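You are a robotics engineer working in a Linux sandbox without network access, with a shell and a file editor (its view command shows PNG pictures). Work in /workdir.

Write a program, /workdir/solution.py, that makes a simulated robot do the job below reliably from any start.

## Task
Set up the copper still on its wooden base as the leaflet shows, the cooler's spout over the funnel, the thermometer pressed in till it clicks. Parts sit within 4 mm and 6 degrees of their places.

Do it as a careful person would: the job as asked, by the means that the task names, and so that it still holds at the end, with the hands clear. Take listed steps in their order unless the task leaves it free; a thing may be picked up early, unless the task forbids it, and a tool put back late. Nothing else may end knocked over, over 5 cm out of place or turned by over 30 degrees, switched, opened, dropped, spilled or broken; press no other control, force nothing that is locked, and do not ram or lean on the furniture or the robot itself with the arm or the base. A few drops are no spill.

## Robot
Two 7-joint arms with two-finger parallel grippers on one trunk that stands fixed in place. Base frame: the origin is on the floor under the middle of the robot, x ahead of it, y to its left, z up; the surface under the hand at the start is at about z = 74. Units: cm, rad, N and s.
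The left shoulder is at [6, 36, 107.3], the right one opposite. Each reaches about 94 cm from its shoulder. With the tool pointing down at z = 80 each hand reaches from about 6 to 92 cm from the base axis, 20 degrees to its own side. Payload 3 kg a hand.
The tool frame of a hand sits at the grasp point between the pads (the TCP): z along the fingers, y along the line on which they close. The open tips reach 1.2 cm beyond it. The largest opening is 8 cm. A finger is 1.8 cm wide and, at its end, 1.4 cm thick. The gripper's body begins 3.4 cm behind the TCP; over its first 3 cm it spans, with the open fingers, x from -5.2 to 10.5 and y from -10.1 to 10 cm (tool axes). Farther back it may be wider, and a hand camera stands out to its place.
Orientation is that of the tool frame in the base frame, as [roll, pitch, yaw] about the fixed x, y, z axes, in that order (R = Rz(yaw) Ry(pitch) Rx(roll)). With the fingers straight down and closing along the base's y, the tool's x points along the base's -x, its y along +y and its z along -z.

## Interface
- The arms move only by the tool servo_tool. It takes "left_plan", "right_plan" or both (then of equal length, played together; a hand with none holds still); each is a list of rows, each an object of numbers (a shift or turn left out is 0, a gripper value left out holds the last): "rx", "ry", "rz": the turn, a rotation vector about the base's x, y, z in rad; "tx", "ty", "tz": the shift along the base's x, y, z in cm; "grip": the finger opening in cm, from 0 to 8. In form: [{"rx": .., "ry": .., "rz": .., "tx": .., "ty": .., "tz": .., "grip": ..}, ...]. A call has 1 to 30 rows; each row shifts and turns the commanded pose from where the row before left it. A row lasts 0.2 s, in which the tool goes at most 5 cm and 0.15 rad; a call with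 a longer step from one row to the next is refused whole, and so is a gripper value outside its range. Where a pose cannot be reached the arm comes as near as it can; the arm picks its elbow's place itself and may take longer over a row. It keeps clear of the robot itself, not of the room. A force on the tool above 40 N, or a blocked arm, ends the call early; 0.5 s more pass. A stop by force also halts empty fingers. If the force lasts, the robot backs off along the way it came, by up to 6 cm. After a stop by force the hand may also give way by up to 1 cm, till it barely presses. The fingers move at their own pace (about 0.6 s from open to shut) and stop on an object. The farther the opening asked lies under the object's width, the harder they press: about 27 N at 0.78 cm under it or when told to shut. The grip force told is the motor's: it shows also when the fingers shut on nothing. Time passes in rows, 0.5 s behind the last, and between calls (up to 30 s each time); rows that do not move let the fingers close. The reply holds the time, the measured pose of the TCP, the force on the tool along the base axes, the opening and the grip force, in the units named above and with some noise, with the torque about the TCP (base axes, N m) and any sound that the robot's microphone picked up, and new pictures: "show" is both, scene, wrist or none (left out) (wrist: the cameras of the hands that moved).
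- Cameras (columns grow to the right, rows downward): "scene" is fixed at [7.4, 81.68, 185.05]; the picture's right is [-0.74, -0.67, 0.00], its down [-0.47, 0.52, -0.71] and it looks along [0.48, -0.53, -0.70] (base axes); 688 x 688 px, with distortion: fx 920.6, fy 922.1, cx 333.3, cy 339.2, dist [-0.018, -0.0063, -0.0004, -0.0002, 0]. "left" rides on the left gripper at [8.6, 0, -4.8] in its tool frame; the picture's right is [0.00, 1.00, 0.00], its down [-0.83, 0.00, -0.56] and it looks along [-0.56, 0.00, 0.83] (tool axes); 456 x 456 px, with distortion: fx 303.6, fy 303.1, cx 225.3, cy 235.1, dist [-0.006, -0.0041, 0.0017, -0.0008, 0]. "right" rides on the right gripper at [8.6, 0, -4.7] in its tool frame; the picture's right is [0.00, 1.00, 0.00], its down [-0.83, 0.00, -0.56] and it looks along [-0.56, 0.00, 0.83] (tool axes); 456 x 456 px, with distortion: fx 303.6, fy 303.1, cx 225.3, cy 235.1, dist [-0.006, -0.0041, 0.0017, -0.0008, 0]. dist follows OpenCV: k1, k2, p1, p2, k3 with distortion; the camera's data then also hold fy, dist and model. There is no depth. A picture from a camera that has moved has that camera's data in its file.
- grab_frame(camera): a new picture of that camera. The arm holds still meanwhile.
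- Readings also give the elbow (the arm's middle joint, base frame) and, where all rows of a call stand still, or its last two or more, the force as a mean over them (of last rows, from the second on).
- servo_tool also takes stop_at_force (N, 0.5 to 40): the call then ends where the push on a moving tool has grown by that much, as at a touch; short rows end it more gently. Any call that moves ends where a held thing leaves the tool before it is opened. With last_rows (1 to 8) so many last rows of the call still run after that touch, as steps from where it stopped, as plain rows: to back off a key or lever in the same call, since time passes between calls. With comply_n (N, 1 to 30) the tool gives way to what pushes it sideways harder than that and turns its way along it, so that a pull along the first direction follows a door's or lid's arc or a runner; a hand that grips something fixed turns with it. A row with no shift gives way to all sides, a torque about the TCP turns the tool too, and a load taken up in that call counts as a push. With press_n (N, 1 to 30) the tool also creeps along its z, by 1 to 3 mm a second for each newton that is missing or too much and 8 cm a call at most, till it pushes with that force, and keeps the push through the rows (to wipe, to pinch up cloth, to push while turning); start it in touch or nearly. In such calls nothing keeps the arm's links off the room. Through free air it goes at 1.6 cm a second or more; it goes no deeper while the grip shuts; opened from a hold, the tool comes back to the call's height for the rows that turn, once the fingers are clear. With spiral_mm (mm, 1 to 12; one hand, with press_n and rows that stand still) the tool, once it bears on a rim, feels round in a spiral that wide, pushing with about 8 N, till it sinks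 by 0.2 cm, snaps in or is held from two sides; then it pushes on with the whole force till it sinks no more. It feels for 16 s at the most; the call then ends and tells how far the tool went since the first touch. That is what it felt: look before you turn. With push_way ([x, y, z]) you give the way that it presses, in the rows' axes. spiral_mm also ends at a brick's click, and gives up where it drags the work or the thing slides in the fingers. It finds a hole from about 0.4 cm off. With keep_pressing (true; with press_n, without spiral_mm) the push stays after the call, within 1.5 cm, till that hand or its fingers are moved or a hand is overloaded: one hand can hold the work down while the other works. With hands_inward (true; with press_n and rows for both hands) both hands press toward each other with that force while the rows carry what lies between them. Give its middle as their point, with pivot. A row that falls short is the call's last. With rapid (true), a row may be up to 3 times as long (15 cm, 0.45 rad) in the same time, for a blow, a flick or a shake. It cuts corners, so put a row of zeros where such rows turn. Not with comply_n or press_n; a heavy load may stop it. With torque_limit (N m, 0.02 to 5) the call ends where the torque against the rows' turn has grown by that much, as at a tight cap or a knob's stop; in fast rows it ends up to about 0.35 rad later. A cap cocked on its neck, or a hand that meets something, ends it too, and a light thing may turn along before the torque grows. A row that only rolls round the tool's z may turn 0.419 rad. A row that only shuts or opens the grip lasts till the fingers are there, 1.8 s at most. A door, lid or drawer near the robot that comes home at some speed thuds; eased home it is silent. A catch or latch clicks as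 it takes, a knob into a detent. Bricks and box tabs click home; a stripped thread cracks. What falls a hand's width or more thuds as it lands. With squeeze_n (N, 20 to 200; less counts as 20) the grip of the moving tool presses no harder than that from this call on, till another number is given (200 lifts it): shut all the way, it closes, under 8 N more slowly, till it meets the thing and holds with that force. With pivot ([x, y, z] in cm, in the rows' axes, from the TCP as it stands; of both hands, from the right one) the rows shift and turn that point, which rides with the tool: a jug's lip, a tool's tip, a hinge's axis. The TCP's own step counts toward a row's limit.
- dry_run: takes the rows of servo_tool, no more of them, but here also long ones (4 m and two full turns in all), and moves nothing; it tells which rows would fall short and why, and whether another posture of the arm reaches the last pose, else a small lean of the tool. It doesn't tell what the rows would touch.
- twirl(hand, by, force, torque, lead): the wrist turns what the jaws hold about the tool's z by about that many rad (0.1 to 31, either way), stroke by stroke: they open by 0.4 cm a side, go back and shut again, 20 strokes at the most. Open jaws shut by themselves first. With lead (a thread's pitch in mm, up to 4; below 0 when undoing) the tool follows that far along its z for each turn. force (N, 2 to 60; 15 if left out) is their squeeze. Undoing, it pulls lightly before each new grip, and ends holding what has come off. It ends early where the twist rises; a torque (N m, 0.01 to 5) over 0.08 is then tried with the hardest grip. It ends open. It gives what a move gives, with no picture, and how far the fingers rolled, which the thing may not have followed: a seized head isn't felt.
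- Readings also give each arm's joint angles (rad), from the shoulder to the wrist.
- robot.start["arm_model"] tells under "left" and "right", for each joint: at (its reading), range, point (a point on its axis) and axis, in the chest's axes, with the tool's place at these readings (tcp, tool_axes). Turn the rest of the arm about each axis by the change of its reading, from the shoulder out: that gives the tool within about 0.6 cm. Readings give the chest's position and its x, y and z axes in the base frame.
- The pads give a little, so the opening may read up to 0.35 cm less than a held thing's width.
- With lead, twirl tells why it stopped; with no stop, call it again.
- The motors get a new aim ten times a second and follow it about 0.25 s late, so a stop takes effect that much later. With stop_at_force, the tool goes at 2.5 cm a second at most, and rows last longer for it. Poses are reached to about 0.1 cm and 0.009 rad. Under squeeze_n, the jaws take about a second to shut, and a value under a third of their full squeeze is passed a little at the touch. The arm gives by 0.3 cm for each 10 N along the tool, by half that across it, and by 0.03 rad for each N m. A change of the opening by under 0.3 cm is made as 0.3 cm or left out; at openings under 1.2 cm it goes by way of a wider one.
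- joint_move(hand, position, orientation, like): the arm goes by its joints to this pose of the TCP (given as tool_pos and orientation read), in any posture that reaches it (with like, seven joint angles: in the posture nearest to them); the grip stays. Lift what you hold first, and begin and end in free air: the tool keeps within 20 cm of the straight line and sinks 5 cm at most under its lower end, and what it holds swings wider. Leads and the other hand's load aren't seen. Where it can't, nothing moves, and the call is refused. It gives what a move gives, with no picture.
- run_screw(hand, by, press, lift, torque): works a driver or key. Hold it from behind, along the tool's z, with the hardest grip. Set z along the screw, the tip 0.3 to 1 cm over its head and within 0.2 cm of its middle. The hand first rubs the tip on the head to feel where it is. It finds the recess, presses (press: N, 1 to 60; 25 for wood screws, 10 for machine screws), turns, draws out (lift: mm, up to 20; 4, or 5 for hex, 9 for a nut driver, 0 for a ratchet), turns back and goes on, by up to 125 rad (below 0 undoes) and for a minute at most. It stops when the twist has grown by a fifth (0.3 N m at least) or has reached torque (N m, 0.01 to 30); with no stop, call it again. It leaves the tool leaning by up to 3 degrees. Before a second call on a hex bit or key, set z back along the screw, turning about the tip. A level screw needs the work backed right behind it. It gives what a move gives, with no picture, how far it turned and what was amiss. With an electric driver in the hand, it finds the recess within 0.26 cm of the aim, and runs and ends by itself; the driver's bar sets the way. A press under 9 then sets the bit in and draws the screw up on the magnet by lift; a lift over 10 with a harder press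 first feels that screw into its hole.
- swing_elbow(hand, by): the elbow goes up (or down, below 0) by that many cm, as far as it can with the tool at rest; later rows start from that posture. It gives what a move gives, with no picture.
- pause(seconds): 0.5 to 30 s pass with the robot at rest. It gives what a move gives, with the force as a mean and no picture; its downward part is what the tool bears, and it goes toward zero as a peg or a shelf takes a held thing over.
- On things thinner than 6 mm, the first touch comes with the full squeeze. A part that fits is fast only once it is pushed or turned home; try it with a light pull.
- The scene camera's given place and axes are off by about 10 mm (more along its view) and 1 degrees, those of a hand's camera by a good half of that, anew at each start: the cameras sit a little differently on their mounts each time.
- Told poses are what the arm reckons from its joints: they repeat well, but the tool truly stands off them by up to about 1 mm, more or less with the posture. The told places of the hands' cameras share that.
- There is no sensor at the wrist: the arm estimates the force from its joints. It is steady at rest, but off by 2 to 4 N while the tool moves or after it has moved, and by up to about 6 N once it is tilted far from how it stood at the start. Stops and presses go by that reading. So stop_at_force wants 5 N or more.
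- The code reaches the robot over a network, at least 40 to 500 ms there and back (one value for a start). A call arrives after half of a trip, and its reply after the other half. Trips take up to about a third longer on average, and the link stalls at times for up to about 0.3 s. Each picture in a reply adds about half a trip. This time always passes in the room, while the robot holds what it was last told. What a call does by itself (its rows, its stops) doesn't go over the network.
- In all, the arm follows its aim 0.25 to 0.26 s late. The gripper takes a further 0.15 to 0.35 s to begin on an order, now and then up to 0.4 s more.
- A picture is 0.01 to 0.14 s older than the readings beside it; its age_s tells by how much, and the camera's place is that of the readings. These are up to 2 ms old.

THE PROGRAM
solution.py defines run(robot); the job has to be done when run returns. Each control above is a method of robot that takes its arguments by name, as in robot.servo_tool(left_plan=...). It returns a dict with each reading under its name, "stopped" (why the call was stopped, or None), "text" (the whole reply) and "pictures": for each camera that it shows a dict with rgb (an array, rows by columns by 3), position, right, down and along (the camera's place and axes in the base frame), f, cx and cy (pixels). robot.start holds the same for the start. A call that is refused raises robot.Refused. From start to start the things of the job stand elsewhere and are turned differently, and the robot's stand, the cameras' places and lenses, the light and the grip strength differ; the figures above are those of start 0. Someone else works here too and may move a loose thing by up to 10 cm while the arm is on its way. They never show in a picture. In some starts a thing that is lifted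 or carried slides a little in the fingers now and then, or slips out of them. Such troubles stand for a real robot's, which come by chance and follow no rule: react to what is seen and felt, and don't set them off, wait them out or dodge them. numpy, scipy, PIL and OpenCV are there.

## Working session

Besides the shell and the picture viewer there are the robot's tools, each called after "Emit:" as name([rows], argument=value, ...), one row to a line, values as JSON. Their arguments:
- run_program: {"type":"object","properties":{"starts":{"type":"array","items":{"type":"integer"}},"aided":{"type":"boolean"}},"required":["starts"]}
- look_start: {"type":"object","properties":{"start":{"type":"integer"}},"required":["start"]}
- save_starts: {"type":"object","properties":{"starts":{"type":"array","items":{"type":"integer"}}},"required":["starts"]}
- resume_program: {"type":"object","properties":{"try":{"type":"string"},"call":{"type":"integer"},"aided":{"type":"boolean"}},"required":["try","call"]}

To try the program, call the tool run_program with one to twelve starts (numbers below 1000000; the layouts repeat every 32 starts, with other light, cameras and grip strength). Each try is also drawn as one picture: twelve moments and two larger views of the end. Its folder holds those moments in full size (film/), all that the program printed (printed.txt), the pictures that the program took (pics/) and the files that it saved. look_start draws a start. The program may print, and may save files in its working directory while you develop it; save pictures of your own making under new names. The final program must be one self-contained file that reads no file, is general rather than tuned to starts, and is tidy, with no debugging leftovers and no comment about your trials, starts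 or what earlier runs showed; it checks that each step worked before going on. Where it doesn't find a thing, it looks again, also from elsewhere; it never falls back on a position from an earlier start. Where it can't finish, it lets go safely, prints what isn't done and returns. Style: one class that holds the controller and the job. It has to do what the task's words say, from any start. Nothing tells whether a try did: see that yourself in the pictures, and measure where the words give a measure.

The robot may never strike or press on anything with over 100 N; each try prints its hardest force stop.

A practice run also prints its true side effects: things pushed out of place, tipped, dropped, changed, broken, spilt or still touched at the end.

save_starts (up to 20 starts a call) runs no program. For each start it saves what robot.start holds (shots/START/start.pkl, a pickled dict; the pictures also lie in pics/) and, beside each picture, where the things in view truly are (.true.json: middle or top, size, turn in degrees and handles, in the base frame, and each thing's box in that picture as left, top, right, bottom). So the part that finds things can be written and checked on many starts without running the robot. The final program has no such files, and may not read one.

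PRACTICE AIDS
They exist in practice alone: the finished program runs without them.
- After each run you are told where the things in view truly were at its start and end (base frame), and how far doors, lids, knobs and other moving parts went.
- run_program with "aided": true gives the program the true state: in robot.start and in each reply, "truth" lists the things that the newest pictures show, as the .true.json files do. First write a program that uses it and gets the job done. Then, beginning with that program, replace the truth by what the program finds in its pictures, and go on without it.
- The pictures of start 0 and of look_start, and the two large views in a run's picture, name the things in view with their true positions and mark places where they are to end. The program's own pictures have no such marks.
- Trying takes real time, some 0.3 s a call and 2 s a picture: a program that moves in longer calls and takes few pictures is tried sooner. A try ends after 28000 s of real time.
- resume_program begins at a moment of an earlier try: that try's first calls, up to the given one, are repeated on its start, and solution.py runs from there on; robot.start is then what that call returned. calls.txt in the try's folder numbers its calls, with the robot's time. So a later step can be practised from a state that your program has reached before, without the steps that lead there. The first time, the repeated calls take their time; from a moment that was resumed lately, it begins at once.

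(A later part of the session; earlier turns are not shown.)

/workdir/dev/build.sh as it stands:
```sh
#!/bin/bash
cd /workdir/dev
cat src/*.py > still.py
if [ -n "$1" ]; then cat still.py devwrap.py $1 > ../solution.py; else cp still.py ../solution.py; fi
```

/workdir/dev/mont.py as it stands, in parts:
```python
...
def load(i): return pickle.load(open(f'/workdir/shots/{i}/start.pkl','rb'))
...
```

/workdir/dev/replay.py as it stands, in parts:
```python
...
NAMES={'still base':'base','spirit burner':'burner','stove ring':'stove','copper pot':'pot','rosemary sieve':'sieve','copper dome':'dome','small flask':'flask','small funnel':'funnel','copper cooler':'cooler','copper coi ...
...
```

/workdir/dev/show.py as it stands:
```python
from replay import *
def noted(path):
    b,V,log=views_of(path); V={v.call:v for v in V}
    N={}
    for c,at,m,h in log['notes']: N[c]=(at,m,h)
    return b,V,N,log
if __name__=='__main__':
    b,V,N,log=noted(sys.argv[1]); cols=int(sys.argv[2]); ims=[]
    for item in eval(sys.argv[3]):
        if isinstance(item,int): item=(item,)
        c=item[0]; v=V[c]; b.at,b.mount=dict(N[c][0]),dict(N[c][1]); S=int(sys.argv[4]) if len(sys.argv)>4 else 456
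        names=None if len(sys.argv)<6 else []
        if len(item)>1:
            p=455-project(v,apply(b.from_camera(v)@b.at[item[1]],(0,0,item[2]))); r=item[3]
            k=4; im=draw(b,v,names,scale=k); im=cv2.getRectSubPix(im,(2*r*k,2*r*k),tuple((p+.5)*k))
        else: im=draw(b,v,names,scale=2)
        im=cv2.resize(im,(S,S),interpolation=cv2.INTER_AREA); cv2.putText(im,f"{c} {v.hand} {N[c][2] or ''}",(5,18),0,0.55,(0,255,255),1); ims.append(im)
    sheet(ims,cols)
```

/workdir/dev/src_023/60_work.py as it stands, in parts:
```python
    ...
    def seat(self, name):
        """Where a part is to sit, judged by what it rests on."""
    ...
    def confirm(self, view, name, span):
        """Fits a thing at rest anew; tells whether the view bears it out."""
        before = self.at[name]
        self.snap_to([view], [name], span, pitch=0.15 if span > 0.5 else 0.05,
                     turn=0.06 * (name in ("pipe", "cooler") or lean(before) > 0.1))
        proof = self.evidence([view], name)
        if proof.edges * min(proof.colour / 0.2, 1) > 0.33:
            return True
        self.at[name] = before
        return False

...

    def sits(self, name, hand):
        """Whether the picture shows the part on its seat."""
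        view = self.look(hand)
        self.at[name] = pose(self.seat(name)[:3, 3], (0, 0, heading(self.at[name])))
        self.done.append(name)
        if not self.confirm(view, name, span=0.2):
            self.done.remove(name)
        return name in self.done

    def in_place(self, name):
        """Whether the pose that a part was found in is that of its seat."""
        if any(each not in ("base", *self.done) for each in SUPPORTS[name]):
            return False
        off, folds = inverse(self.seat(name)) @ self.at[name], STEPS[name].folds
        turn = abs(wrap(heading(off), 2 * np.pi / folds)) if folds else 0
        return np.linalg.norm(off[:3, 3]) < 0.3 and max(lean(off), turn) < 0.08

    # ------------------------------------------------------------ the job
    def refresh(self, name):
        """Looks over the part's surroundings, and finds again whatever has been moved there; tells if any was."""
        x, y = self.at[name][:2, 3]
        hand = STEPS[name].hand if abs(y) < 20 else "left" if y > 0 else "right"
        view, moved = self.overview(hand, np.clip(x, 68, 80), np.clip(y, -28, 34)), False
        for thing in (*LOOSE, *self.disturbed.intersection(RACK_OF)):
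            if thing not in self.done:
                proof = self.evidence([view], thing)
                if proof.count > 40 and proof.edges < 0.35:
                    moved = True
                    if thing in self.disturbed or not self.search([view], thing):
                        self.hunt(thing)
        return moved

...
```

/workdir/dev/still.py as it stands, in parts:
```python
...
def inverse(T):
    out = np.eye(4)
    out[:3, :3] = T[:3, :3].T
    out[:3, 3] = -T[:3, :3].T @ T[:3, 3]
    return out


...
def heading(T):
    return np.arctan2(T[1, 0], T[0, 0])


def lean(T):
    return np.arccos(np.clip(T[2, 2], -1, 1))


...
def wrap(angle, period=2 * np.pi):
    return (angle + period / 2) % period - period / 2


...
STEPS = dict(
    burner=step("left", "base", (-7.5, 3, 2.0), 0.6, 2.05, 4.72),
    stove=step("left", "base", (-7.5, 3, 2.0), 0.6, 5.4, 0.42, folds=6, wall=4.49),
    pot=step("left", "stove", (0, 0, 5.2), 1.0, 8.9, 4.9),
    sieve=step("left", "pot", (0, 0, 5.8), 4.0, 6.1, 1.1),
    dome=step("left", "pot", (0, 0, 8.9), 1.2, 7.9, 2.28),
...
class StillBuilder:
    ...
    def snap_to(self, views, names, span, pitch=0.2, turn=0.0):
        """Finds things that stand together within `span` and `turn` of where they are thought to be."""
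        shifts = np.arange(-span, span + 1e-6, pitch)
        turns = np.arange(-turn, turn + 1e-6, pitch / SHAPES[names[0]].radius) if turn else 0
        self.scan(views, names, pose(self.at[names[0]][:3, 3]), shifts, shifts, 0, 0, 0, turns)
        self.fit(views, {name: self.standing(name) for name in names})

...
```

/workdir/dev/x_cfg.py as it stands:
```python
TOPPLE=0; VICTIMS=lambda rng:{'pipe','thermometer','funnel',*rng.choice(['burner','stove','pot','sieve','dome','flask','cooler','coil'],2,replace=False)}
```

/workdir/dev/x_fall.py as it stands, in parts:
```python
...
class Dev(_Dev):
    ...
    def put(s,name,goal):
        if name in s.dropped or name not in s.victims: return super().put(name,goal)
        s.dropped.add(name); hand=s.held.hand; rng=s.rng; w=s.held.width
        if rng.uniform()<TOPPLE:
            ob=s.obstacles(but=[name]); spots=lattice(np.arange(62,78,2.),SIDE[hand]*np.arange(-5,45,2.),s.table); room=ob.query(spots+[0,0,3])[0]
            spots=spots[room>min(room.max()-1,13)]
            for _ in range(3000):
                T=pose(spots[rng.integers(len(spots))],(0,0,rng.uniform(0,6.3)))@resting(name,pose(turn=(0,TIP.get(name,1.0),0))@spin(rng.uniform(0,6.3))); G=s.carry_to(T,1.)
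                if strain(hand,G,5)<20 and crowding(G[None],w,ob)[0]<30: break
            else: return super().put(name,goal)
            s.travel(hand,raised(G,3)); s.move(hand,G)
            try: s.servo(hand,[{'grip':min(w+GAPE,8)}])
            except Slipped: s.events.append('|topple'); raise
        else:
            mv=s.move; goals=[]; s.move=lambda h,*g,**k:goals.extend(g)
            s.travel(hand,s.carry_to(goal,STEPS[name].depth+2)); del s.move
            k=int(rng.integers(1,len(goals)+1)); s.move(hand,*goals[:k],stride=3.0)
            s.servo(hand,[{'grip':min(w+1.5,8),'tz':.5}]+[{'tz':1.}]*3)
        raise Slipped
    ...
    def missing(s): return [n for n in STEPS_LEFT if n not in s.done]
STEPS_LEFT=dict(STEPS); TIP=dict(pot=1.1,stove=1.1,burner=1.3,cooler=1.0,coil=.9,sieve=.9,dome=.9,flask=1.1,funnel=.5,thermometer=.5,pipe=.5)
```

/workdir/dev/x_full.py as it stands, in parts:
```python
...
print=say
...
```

Emit:
run_program(starts=[41,42,43,44,45,46,47,48,49,50], aided=true)

```text
start 41: the program ran to its end; ended at 433 s after 287 calls; force stops 0; side effects: none; picture: runs/024_start41/film.png
truly, at the start (base frame, cm): still base middle [76.3, 5.5, 79.2], turned -97.0 degrees; spirit burner middle [57.0, 23.6, 75.9], turned -93.0 degrees; stove ring middle [71.0, 29.0, 77.1], turned -90.0 degrees; copper pot middle [84.0, 29.5, 78.9], turned -90.0 degrees; rosemary sieve middle [60.0, 34.2, 77.4], turned -78.0 degrees; copper dome middle [73.7, 46.0, 78.3], turned -81.0 degrees; small flask middle [58.7, 7.4, 76.3], turned -103.0 degrees; small funnel middle [57.1, -9.2, 77.3], turned -94.0 degrees; copper cooler middle [82.8, -18.7, 78.2], turned -85.0 degrees; copper coil middle [86.3, -30.2, 79.6], turned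 -103.0 degrees; swan neck pipe middle [68.2, -25.0, 80.2], turned -101.0 degrees; thermometer middle [57.4, -3.9, 77.1], turned -94.0 degrees; pipe holder middle [68.2, -25.0, 77.3], turned -101.0 degrees; drilled block middle [57.2, -6.5, 75.5], turned -94.0 degrees
truly, at the end (base frame, cm): still base middle [76.3, 5.5, 79.2], turned -97.0 degrees; spirit burner middle [80.1, 12.6, 77.9], turned -109.0 degrees; stove ring middle [80.2, 12.6, 79.1], turned -97.0 degrees; copper pot middle [80.2, 12.6, 86.1], turned -107.0 degrees; copper dome middle [80.1, 12.6, 94.4], turned -109.0 degrees; small flask middle [69.8, -1.3, 78.3], turned -80.0 degrees; small funnel middle [69.9, -1.2, 81.0], turned -109.0 degrees; copper cooler middle [75.9, -2.0, 87.7], turned -97.0 degrees; copper coil middle [78.3, -2.4, 89.5], turned -83.0 degrees; swan neck pipe middle [79.2, 5.1, 98.3], turned -97.0 degrees; thermometer middle [80.1, 12.6, 103.0], turned -69.0 degrees; pipe holder middle [68.2, -25.0, 77.3], turned -101.0 degrees
done 11 unconfirmed:burner search:burner:1 S search:flask:0 0deg slid:coil []

start 42: the program ran to its end; ended at 529 s after 300 calls; force stops 0; side effects: none; picture: runs/024_start42/film.png
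truly, at the start (base frame, cm): still base middle [77.3, 5.6, 79.2], turned -93.0 degrees; spirit burner middle [61.3, 26.4, 75.9], turned -95.0 degrees; stove ring middle [73.2, 28.6, 77.1], turned -108.0 degrees; copper pot middle [89.8, 29.4, 78.9], turned -85.0 degrees; rosemary sieve middle [70.2, 41.1, 77.4], turned -60.0 degrees; copper dome middle [85.9, 42.5, 78.3], turned -107.0 degrees; small flask middle [56.7, 17.7, 76.3], turned -87.0 degrees; small funnel middle [61.6, 1.2, 77.3], turned -84.0 degrees; copper cooler middle [80.8, -18.5, 78.2], turned -87.0 degrees; copper coil middle [85.6, -31.8, 79.6], turned -89.0 degrees; swan neck pipe middle [63.8, -28.0, 80.2], turned -59.0 degrees; thermometer middle [61.0, 6.6, 77.1], turned -84.0 degrees; pipe holder middle [63.8, -28.0, 77.3], turned -59.0 degrees; drilled block middle [61.3, 3.9, 75.5], turned -84.0 degrees
truly, at the end (base frame, cm): still base middle [77.3, 5.6, 79.2], turned -93.0 degrees; spirit burner middle [80.6, 13.0, 77.9], turned -138.0 degrees; stove ring middle [80.8, 13.0, 79.1], turned -92.0 degrees; copper pot middle [80.8, 12.9, 86.1], turned -97.0 degrees; copper dome middle [80.7, 13.0, 94.4], turned -120.0 degrees; small flask middle [71.5, -1.6, 78.3], turned -81.0 degrees; small funnel middle [71.5, -1.6, 81.0], turned -102.0 degrees; copper cooler middle [77.6, -1.9, 87.7], turned -93.0 degrees; copper coil middle [80.0, -2.0, 89.5], turned -66.0 degrees; swan neck pipe middle [80.3, 5.5, 98.3], turned -93.0 degrees; thermometer middle [80.7, 13.0, 103.0], turned -62.0 degrees; pipe holder middle [63.8, -28.0, 77.3], turned -59.0 degrees
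done 11 |lost:pot 0deg S []

start 43: the program ran to its end; ended at 417 s after 274 calls; force stops 0; side effects: none; picture: runs/024_start43/film.png
truly, at the start (base frame, cm): still base middle [78.1, 5.4, 79.2], turned -78.0 degrees; spirit burner middle [56.7, 24.4, 75.9], turned -84.0 degrees; stove ring middle [73.3, 28.8, 77.1], turned -81.0 degrees; copper pot middle [87.6, 31.3, 78.9], turned -95.0 degrees; rosemary sieve middle [62.0, 39.5, 77.4], turned -104.0 degrees; copper dome middle [71.4, 46.4, 78.3], turned -82.0 degrees; small flask middle [59.1, 12.1, 76.3], turned -122.0 degrees; small funnel middle [60.0, -11.7, 77.3], turned -91.0 degrees; copper cooler middle [82.7, -18.8, 78.2], turned -93.0 degrees; copper coil middle [78.2, -32.2, 79.6], turned -107.0 degrees; swan neck pipe middle [62.0, -25.9, 80.2], turned -74.0 degrees; thermometer middle [60.0, -6.3, 77.1], turned -91.0 degrees; pipe holder middle [62.0, -25.9, 77.3], turned -74.0 degrees; drilled block middle [60.0, -9.0, 75.5], turned -91.0 degrees
truly, at the end (base frame, cm): still base middle [78.1, 5.4, 79.2], turned -78.0 degrees; spirit burner middle [79.5, 13.3, 77.9], turned -113.0 degrees; stove ring middle [79.6, 13.3, 79.1], turned -78.0 degrees; copper pot middle [79.6, 13.2, 86.1], turned -113.0 degrees; copper dome middle [79.5, 13.2, 94.4], turned -111.0 degrees; small flask middle [74.3, -3.2, 78.3], turned -111.0 degrees; small funnel middle [74.3, -3.2, 81.0], turned -18.0 degrees; copper cooler middle [80.2, -1.9, 87.7], turned -78.0 degrees; copper coil middle [82.6, -1.4, 89.5], turned -93.0 degrees; swan neck pipe middle [81.1, 5.9, 98.3], turned -78.0 degrees; thermometer middle [79.5, 13.3, 103.0], turned -68.0 degrees; pipe holder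 middle [62.0, -25.9, 77.3], turned -74.0 degrees
done 11  []

start 44: the program ran to its end; ended at 522 s after 286 calls; force stops 0; side effects: none; picture: runs/024_start44/film.png
truly, at the start (base frame, cm): still base middle [78.6, 3.0, 79.2], turned -88.0 degrees; spirit burner middle [61.6, 27.8, 75.9], turned -53.0 degrees; stove ring middle [77.1, 26.9, 77.1], turned -62.0 degrees; copper pot middle [90.8, 29.1, 78.9], turned -88.0 degrees; rosemary sieve middle [60.0, 40.1, 77.4], turned -95.0 degrees; copper dome middle [72.1, 44.4, 78.3], turned -103.0 degrees; small flask middle [60.6, 11.8, 76.3], turned -91.0 degrees; small funnel middle [60.4, -9.8, 77.3], turned -89.0 degrees; copper cooler middle [82.1, -18.8, 78.2], turned -82.0 degrees; copper coil middle [80.3, -30.0, 79.6], turned -108.0 degrees; swan neck pipe middle [66.8, -25.3, 80.2], turned -73.0 degrees; thermometer middle [60.3, -4.4, 77.1], turned -89.0 degrees; pipe holder middle [66.8, -25.3, 77.3], turned -73.0 degrees; drilled block middle [60.4, -7.1, 75.5], turned -89.0 degrees
truly, at the end (base frame, cm): still base middle [78.6, 3.0, 79.2], turned -88.0 degrees; spirit burner middle [81.3, 10.7, 77.9], turned -70.0 degrees; stove ring middle [81.3, 10.7, 79.1], turned -87.0 degrees; copper pot middle [81.3, 10.8, 86.1], turned -106.0 degrees; copper dome middle [81.2, 10.7, 94.4], turned -129.0 degrees; small flask middle [73.3, -4.7, 78.3], turned -99.0 degrees; small funnel middle [73.3, -4.7, 81.0], turned -139.0 degrees; copper cooler middle [79.5, -4.4, 87.7], turned -89.0 degrees; copper coil middle [81.9, -4.4, 89.5], turned -92.0 degrees; swan neck pipe middle [81.5, 3.2, 98.3], turned -87.0 degrees; thermometer middle [81.2, 10.7, 103.0],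 turned -68.0 degrees; pipe holder middle [66.8, -25.3, 77.3], turned -73.0 degrees
done 11 unconfirmed:dome search:dome:1 S []

start 45: the program ran to its end; ended at 419 s after 275 calls; force stops 0; side effects: none; picture: runs/024_start45/film.png
truly, at the start (base frame, cm): still base middle [80.3, 4.4, 79.2], turned -78.0 degrees; spirit burner middle [59.2, 28.6, 75.9], turned -75.0 degrees; stove ring middle [74.2, 31.4, 77.1], turned -90.0 degrees; copper pot middle [86.1, 30.4, 78.9], turned -89.0 degrees; rosemary sieve middle [60.1, 39.9, 77.4], turned -91.0 degrees; copper dome middle [75.3, 44.7, 78.3], turned -70.0 degrees; small flask middle [62.8, 18.0, 76.3], turned -112.0 degrees; small funnel middle [61.5, 1.7, 77.3], turned -108.0 degrees; copper cooler middle [81.7, -20.0, 78.2], turned -81.0 degrees; copper coil middle [80.7, -31.3, 79.6], turned -109.0 degrees; swan neck pipe middle [62.6, -28.5, 80.2], turned -64.0 degrees; thermometer middle [63.2, 6.8, 77.1], turned -108.0 degrees; pipe holder middle [62.6, -28.5, 77.3], turned -64.0 degrees; drilled block middle [62.3, 4.2, 75.5], turned -108.0 degrees
truly, at the end (base frame, cm): still base middle [80.3, 4.4, 79.2], turned -78.0 degrees; spirit burner middle [81.7, 12.3, 77.9], turned -122.0 degrees; stove ring middle [81.6, 12.3, 79.1], turned -138.0 degrees; copper pot middle [81.6, 12.4, 86.1], turned -107.0 degrees; copper dome middle [81.6, 12.4, 94.4], turned -98.0 degrees; small flask middle [76.4, -4.1, 78.3], turned -110.0 degrees; small funnel middle [76.5, -4.0, 81.0], turned -148.0 degrees; copper cooler middle [82.5, -2.9, 87.7], turned -77.0 degrees; copper coil middle [84.9, -2.3, 89.5], turned -96.0 degrees; swan neck pipe middle [83.2, 5.1, 98.3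], turned -77.0 degrees; thermometer middle [81.5, 12.4, 103.0], turned -68.0 degrees; pipe holder middle [62.6, -28.5, 77.3], turned -64.0 degrees
done 11  []

start 46: the program ran to its end; ended at 460 s after 285 calls; force stops 0; side effects: none; picture: runs/024_start46/film.png
truly, at the start (base frame, cm): still base middle [74.4, 4.4, 79.2], turned -87.0 degrees; spirit burner middle [60.6, 27.6, 75.9], turned -93.0 degrees; stove ring middle [72.1, 26.8, 77.1], turned -90.0 degrees; copper pot middle [84.6, 28.1, 78.9], turned -97.0 degrees; rosemary sieve middle [65.8, 38.0, 77.4], turned -81.0 degrees; copper dome middle [80.3, 45.6, 78.3], turned -80.0 degrees; small flask middle [59.6, 9.8, 76.3], turned -94.0 degrees; small funnel middle [56.8, -2.3, 77.3], turned -100.0 degrees; copper cooler middle [78.6, -18.7, 78.2], turned -79.0 degrees; copper coil middle [78.4, -33.0, 79.6], turned -87.0 degrees; swan neck pipe middle [64.9, -22.8, 80.2], turned -87.0 degrees; thermometer middle [57.7, 3.0, 77.1], turned -100.0 degrees; pipe holder middle [64.9, -22.8, 77.3], turned -87.0 degrees; drilled block middle [57.3, 0.4, 75.5], turned -100.0 degrees
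truly, at the end (base frame, cm): still base middle [74.4, 4.4, 79.2], turned -87.0 degrees; spirit burner middle [77.1, 12.0, 77.9], turned -124.0 degrees; stove ring middle [77.2, 12.0, 79.1], turned -87.0 degrees; copper pot middle [77.2, 11.9, 86.1], turned -105.0 degrees; copper dome middle [77.3, 11.9, 94.4], turned -108.0 degrees; small flask middle [69.3, -3.4, 78.3], turned -82.0 degrees; small funnel middle [69.3, -3.4, 81.0], turned -138.0 degrees; copper cooler middle [75.3, -3.0, 87.7], turned -88.0 degrees; copper coil middle [77.7, -3.0, 89.5], turned -64.0 degrees; swan neck pipe middle [77.5, 4.5, 98.3], turned -88.0 degrees; thermometer middle [77.2, 12.0, 103.0], turned -68.0 degrees; pipe holder middle [64.9, -22.8, 77.3], turned -87.0 degrees
done 11 unconfirmed:burner search:burner:1 S search:flask:1 search:flask:1 []

start 47: the program ran to its end; ended at 499 s after 317 calls; force stops 0; side effects: none; picture: runs/024_start47/film.png
truly, at the start (base frame, cm): still base middle [74.1, 5.2, 79.2], turned -94.0 degrees; spirit burner middle [56.6, 26.6, 75.9], turned -89.0 degrees; stove ring middle [72.9, 30.8, 77.1], turned -83.0 degrees; copper pot middle [93.7, 22.5, 78.9], turned -85.0 degrees; rosemary sieve middle [72.9, 42.3, 77.4], turned -71.0 degrees; copper dome middle [87.1, 43.6, 78.3], turned -114.0 degrees; small flask middle [57.6, 13.8, 76.3], turned -108.0 degrees; small funnel middle [58.4, -2.7, 77.3], turned -79.0 degrees; copper cooler middle [81.0, -18.5, 78.2], turned -73.0 degrees; copper coil middle [83.4, -32.3, 79.6], turned -81.0 degrees; swan neck pipe middle [64.5, -23.7, 80.2], turned -102.0 degrees; thermometer middle [57.3, 2.5, 77.1], turned -79.0 degrees; pipe holder middle [64.5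, -23.7, 77.3], turned -102.0 degrees; drilled block middle [57.8, -0.1, 75.5], turned -79.0 degrees
truly, at the end (base frame, cm): still base middle [74.1, 5.2, 79.2], turned -94.0 degrees; spirit burner middle [77.7, 12.4, 77.9], turned -118.0 degrees; stove ring middle [77.7, 12.5, 79.1], turned -94.0 degrees; copper pot middle [77.7, 12.5, 86.1], turned -89.0 degrees; copper dome middle [77.7, 12.5, 94.4], turned -138.0 degrees; small flask middle [68.2, -1.8, 78.3], turned -123.0 degrees; small funnel middle [68.2, -1.8, 81.0], turned -105.0 degrees; copper cooler middle [74.1, -2.3, 87.7], turned -94.0 degrees; copper coil middle [76.5, -2.5, 89.5], turned -54.0 degrees; swan neck pipe middle [77.1, 4.9, 98.3], turned -95.0 degrees; thermometer middle [77.7, 12.4, 103.0], turned -69.0 degrees; pipe holder middle [64.5, -23.7, 77.3], turned -102.0 degrees
done 11 |lost:burner 0deg 0deg S unconfirmed:stove search:stove:1 S slid:pipe slid:thermometer []

start 48: the program ran to its end; ended at 428 s after 275 calls; force stops 0; side effects: none; picture: runs/024_start48/film.png
truly, at the start (base frame, cm): still base middle [77.5, 3.1, 79.2], turned -91.0 degrees; spirit burner middle [59.3, 24.2, 75.9], turned -83.0 degrees; stove ring middle [70.3, 25.8, 77.1], turned -79.0 degrees; copper pot middle [87.7, 29.8, 78.9], turned -89.0 degrees; rosemary sieve middle [59.3, 36.0, 77.4], turned -122.0 degrees; copper dome middle [73.4, 40.3, 78.3], turned -105.0 degrees; small flask middle [61.2, 12.3, 76.3], turned -71.0 degrees; small funnel middle [59.5, -1.5, 77.3], turned -124.0 degrees; copper cooler middle [79.1, -19.7, 78.2], turned -84.0 degrees; copper coil middle [76.7, -33.9, 79.6], turned -87.0 degrees; swan neck pipe middle [62.1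, -25.8, 80.2], turned -68.0 degrees; thermometer middle [62.5, 3.0, 77.1], turned -124.0 degrees; pipe holder middle [62.1, -25.8, 77.3], turned -68.0 degrees; drilled block middle [61.0, 0.7, 75.5], turned -124.0 degrees
truly, at the end (base frame, cm): still base middle [77.5, 3.1, 79.2], turned -91.0 degrees; spirit burner middle [80.6, 10.6, 77.9], turned -94.0 degrees; stove ring middle [80.7, 10.4, 79.1], turned -91.0 degrees; copper pot middle [80.7, 10.5, 86.1], turned -110.0 degrees; copper dome middle [80.7, 10.6, 94.4], turned -127.0 degrees; small flask middle [71.8, -4.3, 78.3], turned -82.0 degrees; small funnel middle [71.8, -4.3, 81.0], turned -160.0 degrees; copper cooler middle [78.0, -4.5, 87.7], turned -87.0 degrees; copper coil middle [80.4, -4.4, 89.5], turned -67.0 degrees; swan neck pipe middle [80.5, 3.1, 98.3], turned -91.0 degrees; thermometer middle [80.7, 10.6, 103.0], turned -100.0 degrees; pipe holder middle [62.1, -25.8, 77.3], turned -68.0 degrees
done 11  []

start 49: the program ran to its end; ended at 450 s after 280 calls; force stops 0; side effects: none; picture: runs/024_start49/film.png
truly, at the start (base frame, cm): still base middle [75.7, 4.0, 79.2], turned -87.0 degrees; spirit burner middle [62.4, 26.7, 75.9], turned -108.0 degrees; stove ring middle [75.9, 28.8, 77.1], turned -77.0 degrees; copper pot middle [90.4, 27.0, 78.9], turned -93.0 degrees; rosemary sieve middle [60.8, 37.8, 77.4], turned -117.0 degrees; copper dome middle [84.7, 42.7, 78.3], turned -124.0 degrees; small flask middle [58.8, 13.8, 76.3], turned -113.0 degrees; small funnel middle [58.9, -4.6, 77.3], turned -91.0 degrees; copper cooler middle [84.5, -19.1, 78.2], turned -86.0 degrees; copper coil middle [79.7, -34.8, 79.6], turned -80.0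 degrees; swan neck pipe middle [65.1, -23.4, 80.2], turned -118.0 degrees; thermometer middle [58.9, 0.8, 77.1], turned -91.0 degrees; pipe holder middle [65.1, -23.4, 77.3], turned -118.0 degrees; drilled block middle [58.9, -1.9, 75.5], turned -91.0 degrees
truly, at the end (base frame, cm): still base middle [75.7, 4.0, 79.2], turned -87.0 degrees; spirit burner middle [78.3, 11.6, 77.9], turned -104.0 degrees; stove ring middle [78.4, 11.6, 79.1], turned -87.0 degrees; copper pot middle [78.5, 11.6, 86.1], turned -100.0 degrees; copper dome middle [78.4, 11.6, 94.4], turned -141.0 degrees; small flask middle [70.5, -3.8, 78.3], turned -120.0 degrees; small funnel middle [70.5, -3.8, 81.0], turned -97.0 degrees; copper cooler middle [76.7, -3.5, 87.7], turned -87.0 degrees; copper coil middle [79.1, -3.4, 89.5], turned -54.0 degrees; swan neck pipe middle [78.8, 4.1, 98.3], turned -87.0 degrees; thermometer middle [78.5, 11.6, 103.0], turned -68.0 degrees; pipe holder middle [65.1, -23.4, 77.3], turned -118.0 degrees
done 11 search:flask:0 0deg []

start 50: the program ran to its end; ended at 429 s after 275 calls; force stops 0; side effects: none; picture: runs/024_start50/film.png
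truly, at the start (base frame, cm): still base middle [79.3, 5.2, 79.2], turned -79.0 degrees; spirit burner middle [58.4, 27.7, 75.9], turned -84.0 degrees; stove ring middle [72.6, 30.6, 77.1], turned -89.0 degrees; copper pot middle [89.2, 32.2, 78.9], turned -112.0 degrees; rosemary sieve middle [60.1, 38.6, 77.4], turned -71.0 degrees; copper dome middle [74.0, 42.1, 78.3], turned -95.0 degrees; small flask middle [59.1, 13.9, 76.3], turned -72.0 degrees; small funnel middle [57.8, -1.8, 77.3], turned -117.0 degrees; copper cooler middle [82.7, -19.7, 78.2], turned -89.0 degrees; copper coil middle [77.9, -32.8, 79.6], turned -119.0 degrees; swan neck pipe middle [60.0, -19.4, 80.2], turned -84.0 degrees; thermometer middle [60.2, 3.0, 77.1], turned -117.0 degrees; pipe holder middle [60.0, -19.4, 77.3], turned -84.0 degrees; drilled block middle [59.0, 0.6, 75.5], turned -117.0 degrees
truly, at the end (base frame, cm): still base middle [79.3, 5.2, 79.2], turned -79.0 degrees; spirit burner middle [80.9, 13.2, 77.9], turned -133.0 degrees; stove ring middle [80.9, 13.1, 79.1], turned -139.0 degrees; copper pot middle [80.9, 13.1, 86.1], turned -132.0 degrees; copper dome middle [80.9, 13.1, 94.4], turned -128.0 degrees; small flask middle [75.3, -3.1, 78.3], turned -61.0 degrees; small funnel middle [75.3, -3.1, 81.0], turned -165.0 degrees; copper cooler middle [81.2, -2.0, 87.7], turned -80.0 degrees; copper coil middle [83.5, -1.6, 89.5], turned -98.0 degrees; swan neck pipe middle [82.2, 5.8, 98.3], turned -80.0 degrees; thermometer middle [80.8, 13.1, 103.0], turned -109.0 degrees; pipe holder middle [60.0, -19.4, 77.3], turned -84.0 degrees
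done 11  []
```

```bash
cd /workdir/runs && ls 024_start48 | tr '\n' ' '; grep -A14 "== cooler" 024_start48/dev.txt | cut -c1-150 | head -14; grep -h "search flask 1 NOT" -A1 024_start4[19]/dev.txt | cut -c1-140; grep -h -A3 LOST 024_*/dev.txt | grep "LOST\|locate" | cut -c1-140
```

```text
calls.txt dev.txt film film.png log.pkl pics printed.txt solution.py == cooler right seat cost 0.2 w 0.38 lean 0>0 tool 14>14 [3.81 0.67 7.68] call 178
  confirm 180 cooler [ 81.51 -19.46   0.05] y-88.1 l0.0 d [-0.13  0.05  0.  ] e0.80 c0.27 n546 TRUE d[0.06 0.16 0.07] tilt0 
  confirm 183 cooler [ 81.64 -19.4    0.05] y-83.8 l0.0 d [0.13 0.06 0.  ] e0.57 c0.68 n660 TRUE d[0.2  0.04 0.07] tilt0 
  track 185 w0.38 a0.87 n676 d [ 0.08 -0.07  0.  ] [ 0.02  0.13 -1.25] TRUE d[ 0.04  0.14 -0.02] tilt0 l0
  track 188 w0.38 a0.78 n675 d [-0.02 -0.01 -0.01] [-0.08  0.03  0.2 ] TRUE d[-0.02  0.18  0.01] tilt0 l0
    seat base e0.41 d[0.06 0.05 0.1 ]
  track 190 w0.38 a0.77 n675 TRUE d[0.01 0.19 0.02] tilt0 l0
    seat base e0.42 d[0.06 0.05 0.1 ]
  track 193 w0.38 a0.71 n627 d [0.01 0.   0.  ] [ 0.04  0.01 -0.16] TRUE d[ 0.07  0.14 -0.05] tilt0 l0
  lowered [-0.02 -0.01 -0.02]
  confirm 197 cooler [80.42 -4.38  9.55] y-87.5 l0.0 d [-0.01  0.02  0.  ] e0.79 c0.32 n510 TRUE d[0.08 0.02 0.07] tilt0 
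== coil right seat cost 0.3 w 2.24 lean 0>0 tool 18>18 [ 0.    0.   10.52] call 199
  confirm 201 coil [ 76.77 -33.9    0.05] y-81.2 l0.0 d [0.03 0.01 0.  ] e0.74 c0.64 n627 TRUE d[0.07 0.   0.04] tilt0 
  confirm 204 coil [ 76.75 -33.9    0.05] y-82.6 l0.0 d [-0.02  0.    0.  ] e0.76 c0.61 n951 TRUE d[0.05 0.   0.05] tilt0 
  search flask 1 NOT FOUND TRUE d[0.02 0.02 0.09] tilt0
  locate 79 flask [58.72  7.42] 6s [58.66  7.44  0.13] y60.0 l0.1 e0.56 c0.77 n304 TRUE d[-0.04  0.04  0.17] tilt0
--
  search flask 1 NOT FOUND TRUE d[ 0.04 -0.03  0.09] tilt0
  locate 116 flask [58.84 13.77] 7s [58.85 13.77  0.13] y60.0 l0.1 e0.63 c0.73 n328 TRUE d[ 0.04 -0.03  0.16] tilt0
  LOST 79 w3.97 [89.84 29.33  3.08] y0.0 l0.0
  locate 84 pot [89.84 29.34] 14s [89.27 29.49  0.06] y120.0 l0.1 e0.67 c0.60 n665 TRUE d[ 0.07 -0.    0.06] tilt0
  LOST 38 w2.64 [63.24 22.14  4.61] y-7.7 l0.1
  locate 43 burner [63.24 22.15] 4s [59.79 26.88  0.04] y30.2 l0.3 e0.83 c0.58 n328 TRUE d[-0.02 -0.01  0.07] tilt0
  locate 49 burner [59.78 26.89] 3s [59.76 26.89  0.07] y120.0 l0.5 e0.76 c0.57 n299 TRUE d[-0.03 -0.02  0.1 ] tilt0
```

```bash
cd /workdir/dev && ulimit -v 3000000; cat > t_yaw.py <<'EOF'
from replay import *
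log=pickle.load(open(sys.argv[1]+'/log.pkl','rb')); name=sys.argv[2]; out=[]; last=None
truth={}
t=log['start'].get('truth')
for i,(n,kw,r) in enumerate(log['calls']):
    for x in r.get('truth',[]) or []:
        if NAMES.get(x['name'])==name: truth[i+1]=x['yaw']
for c,at,m,h in log['notes']:
    if name in at and c in truth:
        e=np.degrees(wrap(heading(at[name])-np.radians(truth[c]))); k=round(np.degrees(heading(at[name])),1)
        if k!=last: out.append('%d%s:%.1f'%(c,'h'*(h==name),e))
        last=k
print(sys.argv[1][-7:],*out)
EOF
for r in ../runs/024_start*; do python3 t_yaw.py $r cooler | cut -c1-170; done; python3 show.py ../runs/024_start48 3 "[180,183,197]" 400
```

```text
start41 4:-0.7 192:-0.3 195:0.1 197h:-0.5 197h:0.3 200h:-0.3 205h:0.2 209:0.1 221:-0.3 223:0.0
start42 4:-0.3 29:-0.6 205:-0.5 208:0.0 210h:-1.6 210h:-0.1 213h:-0.4 213h:-0.5 218h:-0.0 234:0.7 236:0.5
start43 4:0.4 29:0.0 180:0.1 183:0.5 185h:-0.8 185h:0.2 188h:-0.0 188h:-0.3 190h:-0.2 193h:0.1 197:0.3 209:-0.5 211:-0.4
start44 4:0.3 191:0.2 194:1.7 196h:1.1 196h:-0.1 199h:0.4 199h:0.7 201h:0.8 204h:0.3 208:-0.1 220:0.7 222:0.8
start45 4:-0.1 29:-0.6 180:-0.5 183:0.9 185h:-2.4 185h:-0.1 188h:-0.6 188h:-0.8 197:-0.1 209:0.3 211:0.2
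start46 4:-0.1 29:-0.2 194:-0.1 196h:0.7 196h:0.2 199h:-0.5 199h:-0.3 204h:0.3 208:0.1 220:0.6 222:0.7
start47 4:0.2 29:0.5 223:0.4 226:0.8 228h:-2.0 228h:-0.2 231h:0.0 231h:-0.5 236h:-0.0 240:0.3 252:0.2
start48 4:0.2 29:-0.4 180:-4.1 183:0.2 185h:-3.6 185h:-4.4 188h:-3.8 188h:-3.6 190h:-4.1 193h:-4.2 193h:-4.4 197:-0.5 209:-0.3 211:0.9
start49 4:0.6 29:1.1 186:0.4 189:0.9 191h:1.5 191h:0.5 194h:-0.2 194h:-0.1 199h:-0.0 203:0.1 215:-0.0 217:0.1
start50 4:-0.3 29:0.3 180:-0.3 183:0.3 185h:0.7 185h:-0.4 188h:0.6 188h:0.5 193h:0.4 197:0.7 209:0.4 211:-0.6
```

View /workdir/dev/o.png

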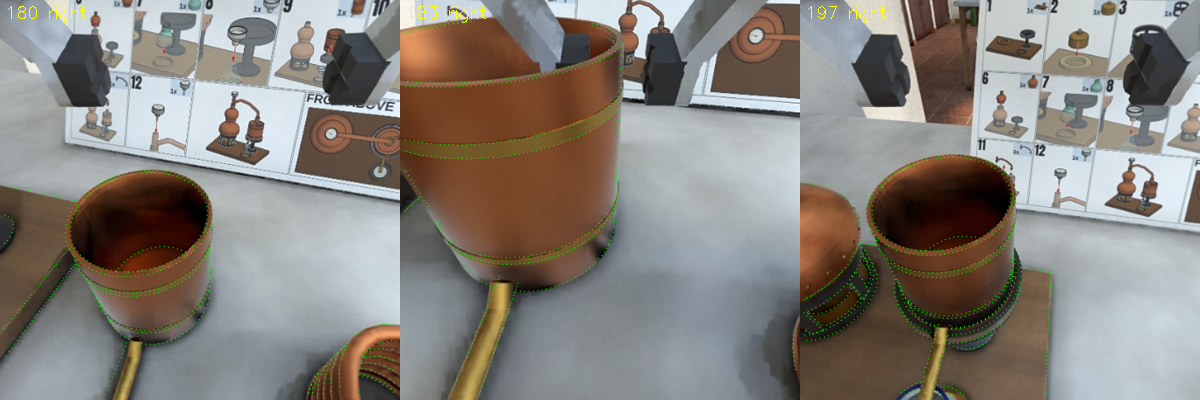

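```bash
cd /workdir/dev && python3 - <<'EOF'
def sub(f,a,b,n=1):
    s=open('src/'+f).read(); assert s.count(a)>=1,(f,a); open('src/'+f,'w').write(s.replace(a,b) if n==0 else s.replace(a,b,n))
sub('60_work.py','''        before = self.at[name]
        self.snap_to([view], [name], span, pitch=0.15 if span > 0.5 else 0.05,
                     turn=0.06 * (name in ("pipe", "cooler") or lean(before) > 0.1))
''','''        before = self.at[name]
        may_turn = name == "pipe" or lean(before) > 0.1 or (name == "cooler" and name in self.done)
        self.snap_to([view], [name], span, pitch=0.15 if span > 0.5 else 0.05, turn=0.06 * may_turn)
''')
sub('60_work.py','''        if not self.confirm(view, name, span=0.2):
            self.done.remove(name)
''','''        if not (self.confirm(view, name, span=0.2) and self.square(name)):
            self.done.remove(name)
''')
sub('60_work.py','''    def sits(self''','''    def square(self, name):
        """Whether a part is turned in one of the ways in which it fits its seat."""
        folds = STEPS[name].folds
        return not folds or abs(wrap(heading(self.at[name]) - heading(self.seat(name)), 2 * np.pi / folds)) < 0.055

    def sits(self''')
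sub('60_work.py','''        off, folds = inverse(self.seat(name)) @ self.at[name], STEPS[name].folds
        turn = abs(wrap(heading(off), 2 * np.pi / folds)) if folds else 0
        return np.linalg.norm(off[:3, 3]) < 0.3 and max(lean(off), turn) < 0.08
''','''        off = inverse(self.seat(name)) @ self.at[name]
        return np.linalg.norm(off[:3, 3]) < 0.3 and lean(off) < 0.08 and self.square(name)
''')
sub('60_work.py','proof.count > 40 and proof.edges < 0.35:','proof.count > 40 and proof.edges + 0.15 * proof.colour < 0.37:')
EOF
cd ../runs; for f in 00[5-9]*/ 01*/ 022*/ 024*/; do [ -f $f/dev.txt ] && p=$f/dev.txt || p=$f/printed.txt; awk -v r=${f%%_*} '/^==/{n=$2} /left the tool/{printf "%s:%s ", r, n}' $p; done; echo; ls -d 00[5-9]*/ 01*/ 022*/ 024*/ | cut -c1-3 | uniq -c | tr '\n' ' '
```

```text
011:stove 012:pot 012:dome 013:coil 013:stove 015:sieve 015:sieve 015:burner 016:pot 016:flask 016:cooler 019:burner 022:burner 022:coil 022:burner 024:pot 024:burner 
      1 005       1 006       6 007       1 008       1 009       1 010       6 011       8 012       8 013       1 014       3 015       6 016       1 017       2 018       1 019       8 022      10 024 
```

```bash
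cd /workdir/dev && sed -i 's/G=s.carry_to(T,1.)/G=s.carry_to(T,1.+_\/500)/; s/TIP=dict(pot=1.1,stove=1.1,burner=1.3,cooler=1.0/TIP=dict(pot=1.8,stove=1.45,burner=1.5,cooler=1.4/' x_fall.py && echo "TOPPLE=1; VICTIMS=lambda rng:{'stove','pot','cooler'}" > x_cfg.py && ./build.sh "x_full.py x_fall.py x_cfg.py"
```

```text
(no output)
```

Emit:
run_program(starts=[51,52,53], aided=true)

```text
start 51: the program ran to its end; ended at 1010 s after 463 calls; force stops 0; side effects: none; picture: runs/025_start51/film.png
truly, at the start (base frame, cm): still base middle [78.8, 5.7, 79.2], turned -80.0 degrees; spirit burner middle [60.3, 28.7, 75.9], turned -84.0 degrees; stove ring middle [74.2, 30.6, 77.1], turned -97.0 degrees; copper pot middle [88.5, 32.1, 78.9], turned -98.0 degrees; rosemary sieve middle [57.1, 37.1, 77.4], turned -80.0 degrees; copper dome middle [72.8, 45.4, 78.3], turned -66.0 degrees; small flask middle [60.1, 16.0, 76.3], turned -127.0 degrees; small funnel middle [62.2, 1.8, 77.3], turned -79.0 degrees; copper cooler middle [81.2, -18.7, 78.2], turned -78.0 degrees; copper coil middle [82.0, -32.3, 79.6], turned -114.0 degrees; swan neck pipe middle [63.1, -27.0, 80.2], turned -73.0 degrees; thermometer middle [61.2, 7.1, 77.1], turned -79.0 degrees; drilled block middle [61.7, 4.4, 75.5], turned -79.0 degrees; pipe holder middle [63.1, -27.0, 77.3], turned -73.0 degrees
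truly, at the end (base frame, cm): still base middle [78.8, 5.7, 79.2], turned -80.0 degrees; spirit burner middle [80.3, 13.6, 77.9], turned -95.0 degrees; stove ring middle [80.4, 13.7, 79.1], turned -140.0 degrees; copper pot middle [80.5, 13.7, 86.1], turned 139.0 degrees; copper dome middle [80.5, 13.8, 94.4], turned -90.0 degrees; small flask middle [74.6, -2.7, 78.3], turned -127.0 degrees; small funnel middle [74.7, -2.7, 81.0], turned -110.0 degrees; copper cooler middle [80.8, -1.5, 87.7], turned -80.0 degrees; copper coil middle [83.1, -1.1, 89.5], turned -95.0 degrees; swan neck pipe middle [81.8, 6.4, 98.3], turned -80.0 degrees; thermometer middle [80.4, 13.8, 103.0], turned -71.0 degrees; pipe holder middle [63.1, -27.0, 77.3], turned -73.0 degrees
done 11 slid:burner |topple |lost:stove 0deg 0deg S |topple |lost:pot 1deg 0deg search:dome:1 S |lost:dome 0deg 0deg S slid:flask |topple |lost:cooler 0deg S unconfirmed:cooler 0deg 0deg S |lost:coil 0deg 0deg S []

start 52: the program ran to its end; ended at 702 s after 391 calls; force stops 0; side effects: none; picture: runs/025_start52/film.png
truly, at the start (base frame, cm): still base middle [74.9, 6.0, 79.2], turned -92.0 degrees; spirit burner middle [59.5, 23.8, 75.9], turned -78.0 degrees; stove ring middle [74.0, 29.8, 77.1], turned -99.0 degrees; copper pot middle [92.9, 22.8, 78.9], turned -84.0 degrees; rosemary sieve middle [58.1, 38.8, 77.4], turned -81.0 degrees; copper dome middle [86.1, 44.5, 78.3], turned -97.0 degrees; small flask middle [59.7, 5.1, 76.3], turned -123.0 degrees; small funnel middle [57.1, -8.5, 77.3], turned -106.0 degrees; copper cooler middle [80.8, -18.8, 78.2], turned -96.0 degrees; copper coil middle [81.8, -31.2, 79.6], turned -93.0 degrees; swan neck pipe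 middle [65.0, -29.1, 80.2], turned -115.0 degrees; thermometer middle [58.6, -3.3, 77.1], turned -106.0 degrees; drilled block middle [57.8, -5.9, 75.5], turned -106.0 degrees; pipe holder middle [65.0, -29.1, 77.3], turned -115.0 degrees
truly, at the end (base frame, cm): still base middle [74.9, 6.0, 79.2], turned -92.0 degrees; spirit burner middle [78.2, 13.4, 77.9], turned -100.0 degrees; stove ring middle [78.1, 13.4, 79.1], turned -92.0 degrees; copper pot middle [78.2, 13.4, 86.1], turned 3.0 degrees; copper dome middle [78.1, 13.4, 94.4], turned -130.0 degrees; small flask middle [69.0, -1.2, 78.3], turned -120.0 degrees; small funnel middle [69.1, -1.2, 81.0], turned -144.0 degrees; copper cooler middle [75.2, -1.5, 87.7], turned -92.0 degrees; copper coil middle [77.5, -1.6, 89.5], turned -67.0 degrees; swan neck pipe middle [77.8, 5.9, 98.3], turned -92.0 degrees; thermometer middle [78.1, 13.4, 103.0], turned -94.0 degrees; pipe holder middle [65.0, -29.1, 77.3], turned -115.0 degrees
done 11 |topple |lost:stove 90deg U 0deg S |topple |lost:pot 16deg 16deg S |topple |lost:cooler 0deg S []

start 53: the program ran to its end; ended at 716 s after 374 calls; force stops 0; side effects: none; picture: runs/025_start53/film.png
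truly, at the start (base frame, cm): still base middle [76.9, 5.8, 79.2], turned -84.0 degrees; spirit burner middle [60.2, 27.1, 75.9], turned -113.0 degrees; stove ring middle [72.5, 31.1, 77.1], turned -94.0 degrees; copper pot middle [84.7, 29.5, 78.9], turned -89.0 degrees; rosemary sieve middle [59.6, 40.1, 77.4], turned -96.0 degrees; copper dome middle [68.0, 45.7, 78.3], turned -93.0 degrees; small flask middle [58.3, 11.2, 76.3], turned -90.0 degrees; small funnel middle [60.3, -4.2, 77.3], turned -87.0 degrees; copper cooler middle [80.2, -19.9, 78.2], turned -98.0 degrees; copper coil middle [82.9, -34.4, 79.6], turned -81.0 degrees; swan neck pipe middle [61.7, -23.5, 80.2], turned -101.0 degrees; thermometer middle [60.1, 1.2, 77.1], turned -87.0 degrees; pipe holder middle [61.7, -23.5, 77.3], turned -101.0 degrees; drilled block middle [60.2, -1.5, 75.5], turned -87.0 degrees
truly, at the end (base frame, cm): still base middle [76.9, 5.8, 79.2], turned -84.0 degrees; spirit burner middle [79.0, 13.6, 77.9], turned -116.0 degrees; stove ring middle [79.1, 13.6, 79.1], turned -24.0 degrees; copper pot middle [79.1, 13.5, 86.1], turned -103.0 degrees; copper dome middle [79.1, 13.6, 94.4], turned -117.0 degrees; small flask middle [72.3, -2.2, 78.3], turned -93.0 degrees; small funnel middle [72.4, -2.2, 81.0], turned -94.0 degrees; copper cooler middle [78.2, -1.6, 87.7], turned -83.0 degrees; copper coil middle [80.6, -1.3, 89.5], turned -54.0 degrees; swan neck pipe middle [79.8, 6.1, 98.3], turned -84.0 degrees; thermometer middle [79.0, 13.6, 103.0], turned -65.0 degrees; pipe holder middle [61.7, -23.5, 77.3], turned -101.0 degrees
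done 11 |topple |lost:stove ? 90deg U 0deg S unconfirmed:flask search:flask:1 S |topple |lost:cooler 0deg S slid:cooler []
```

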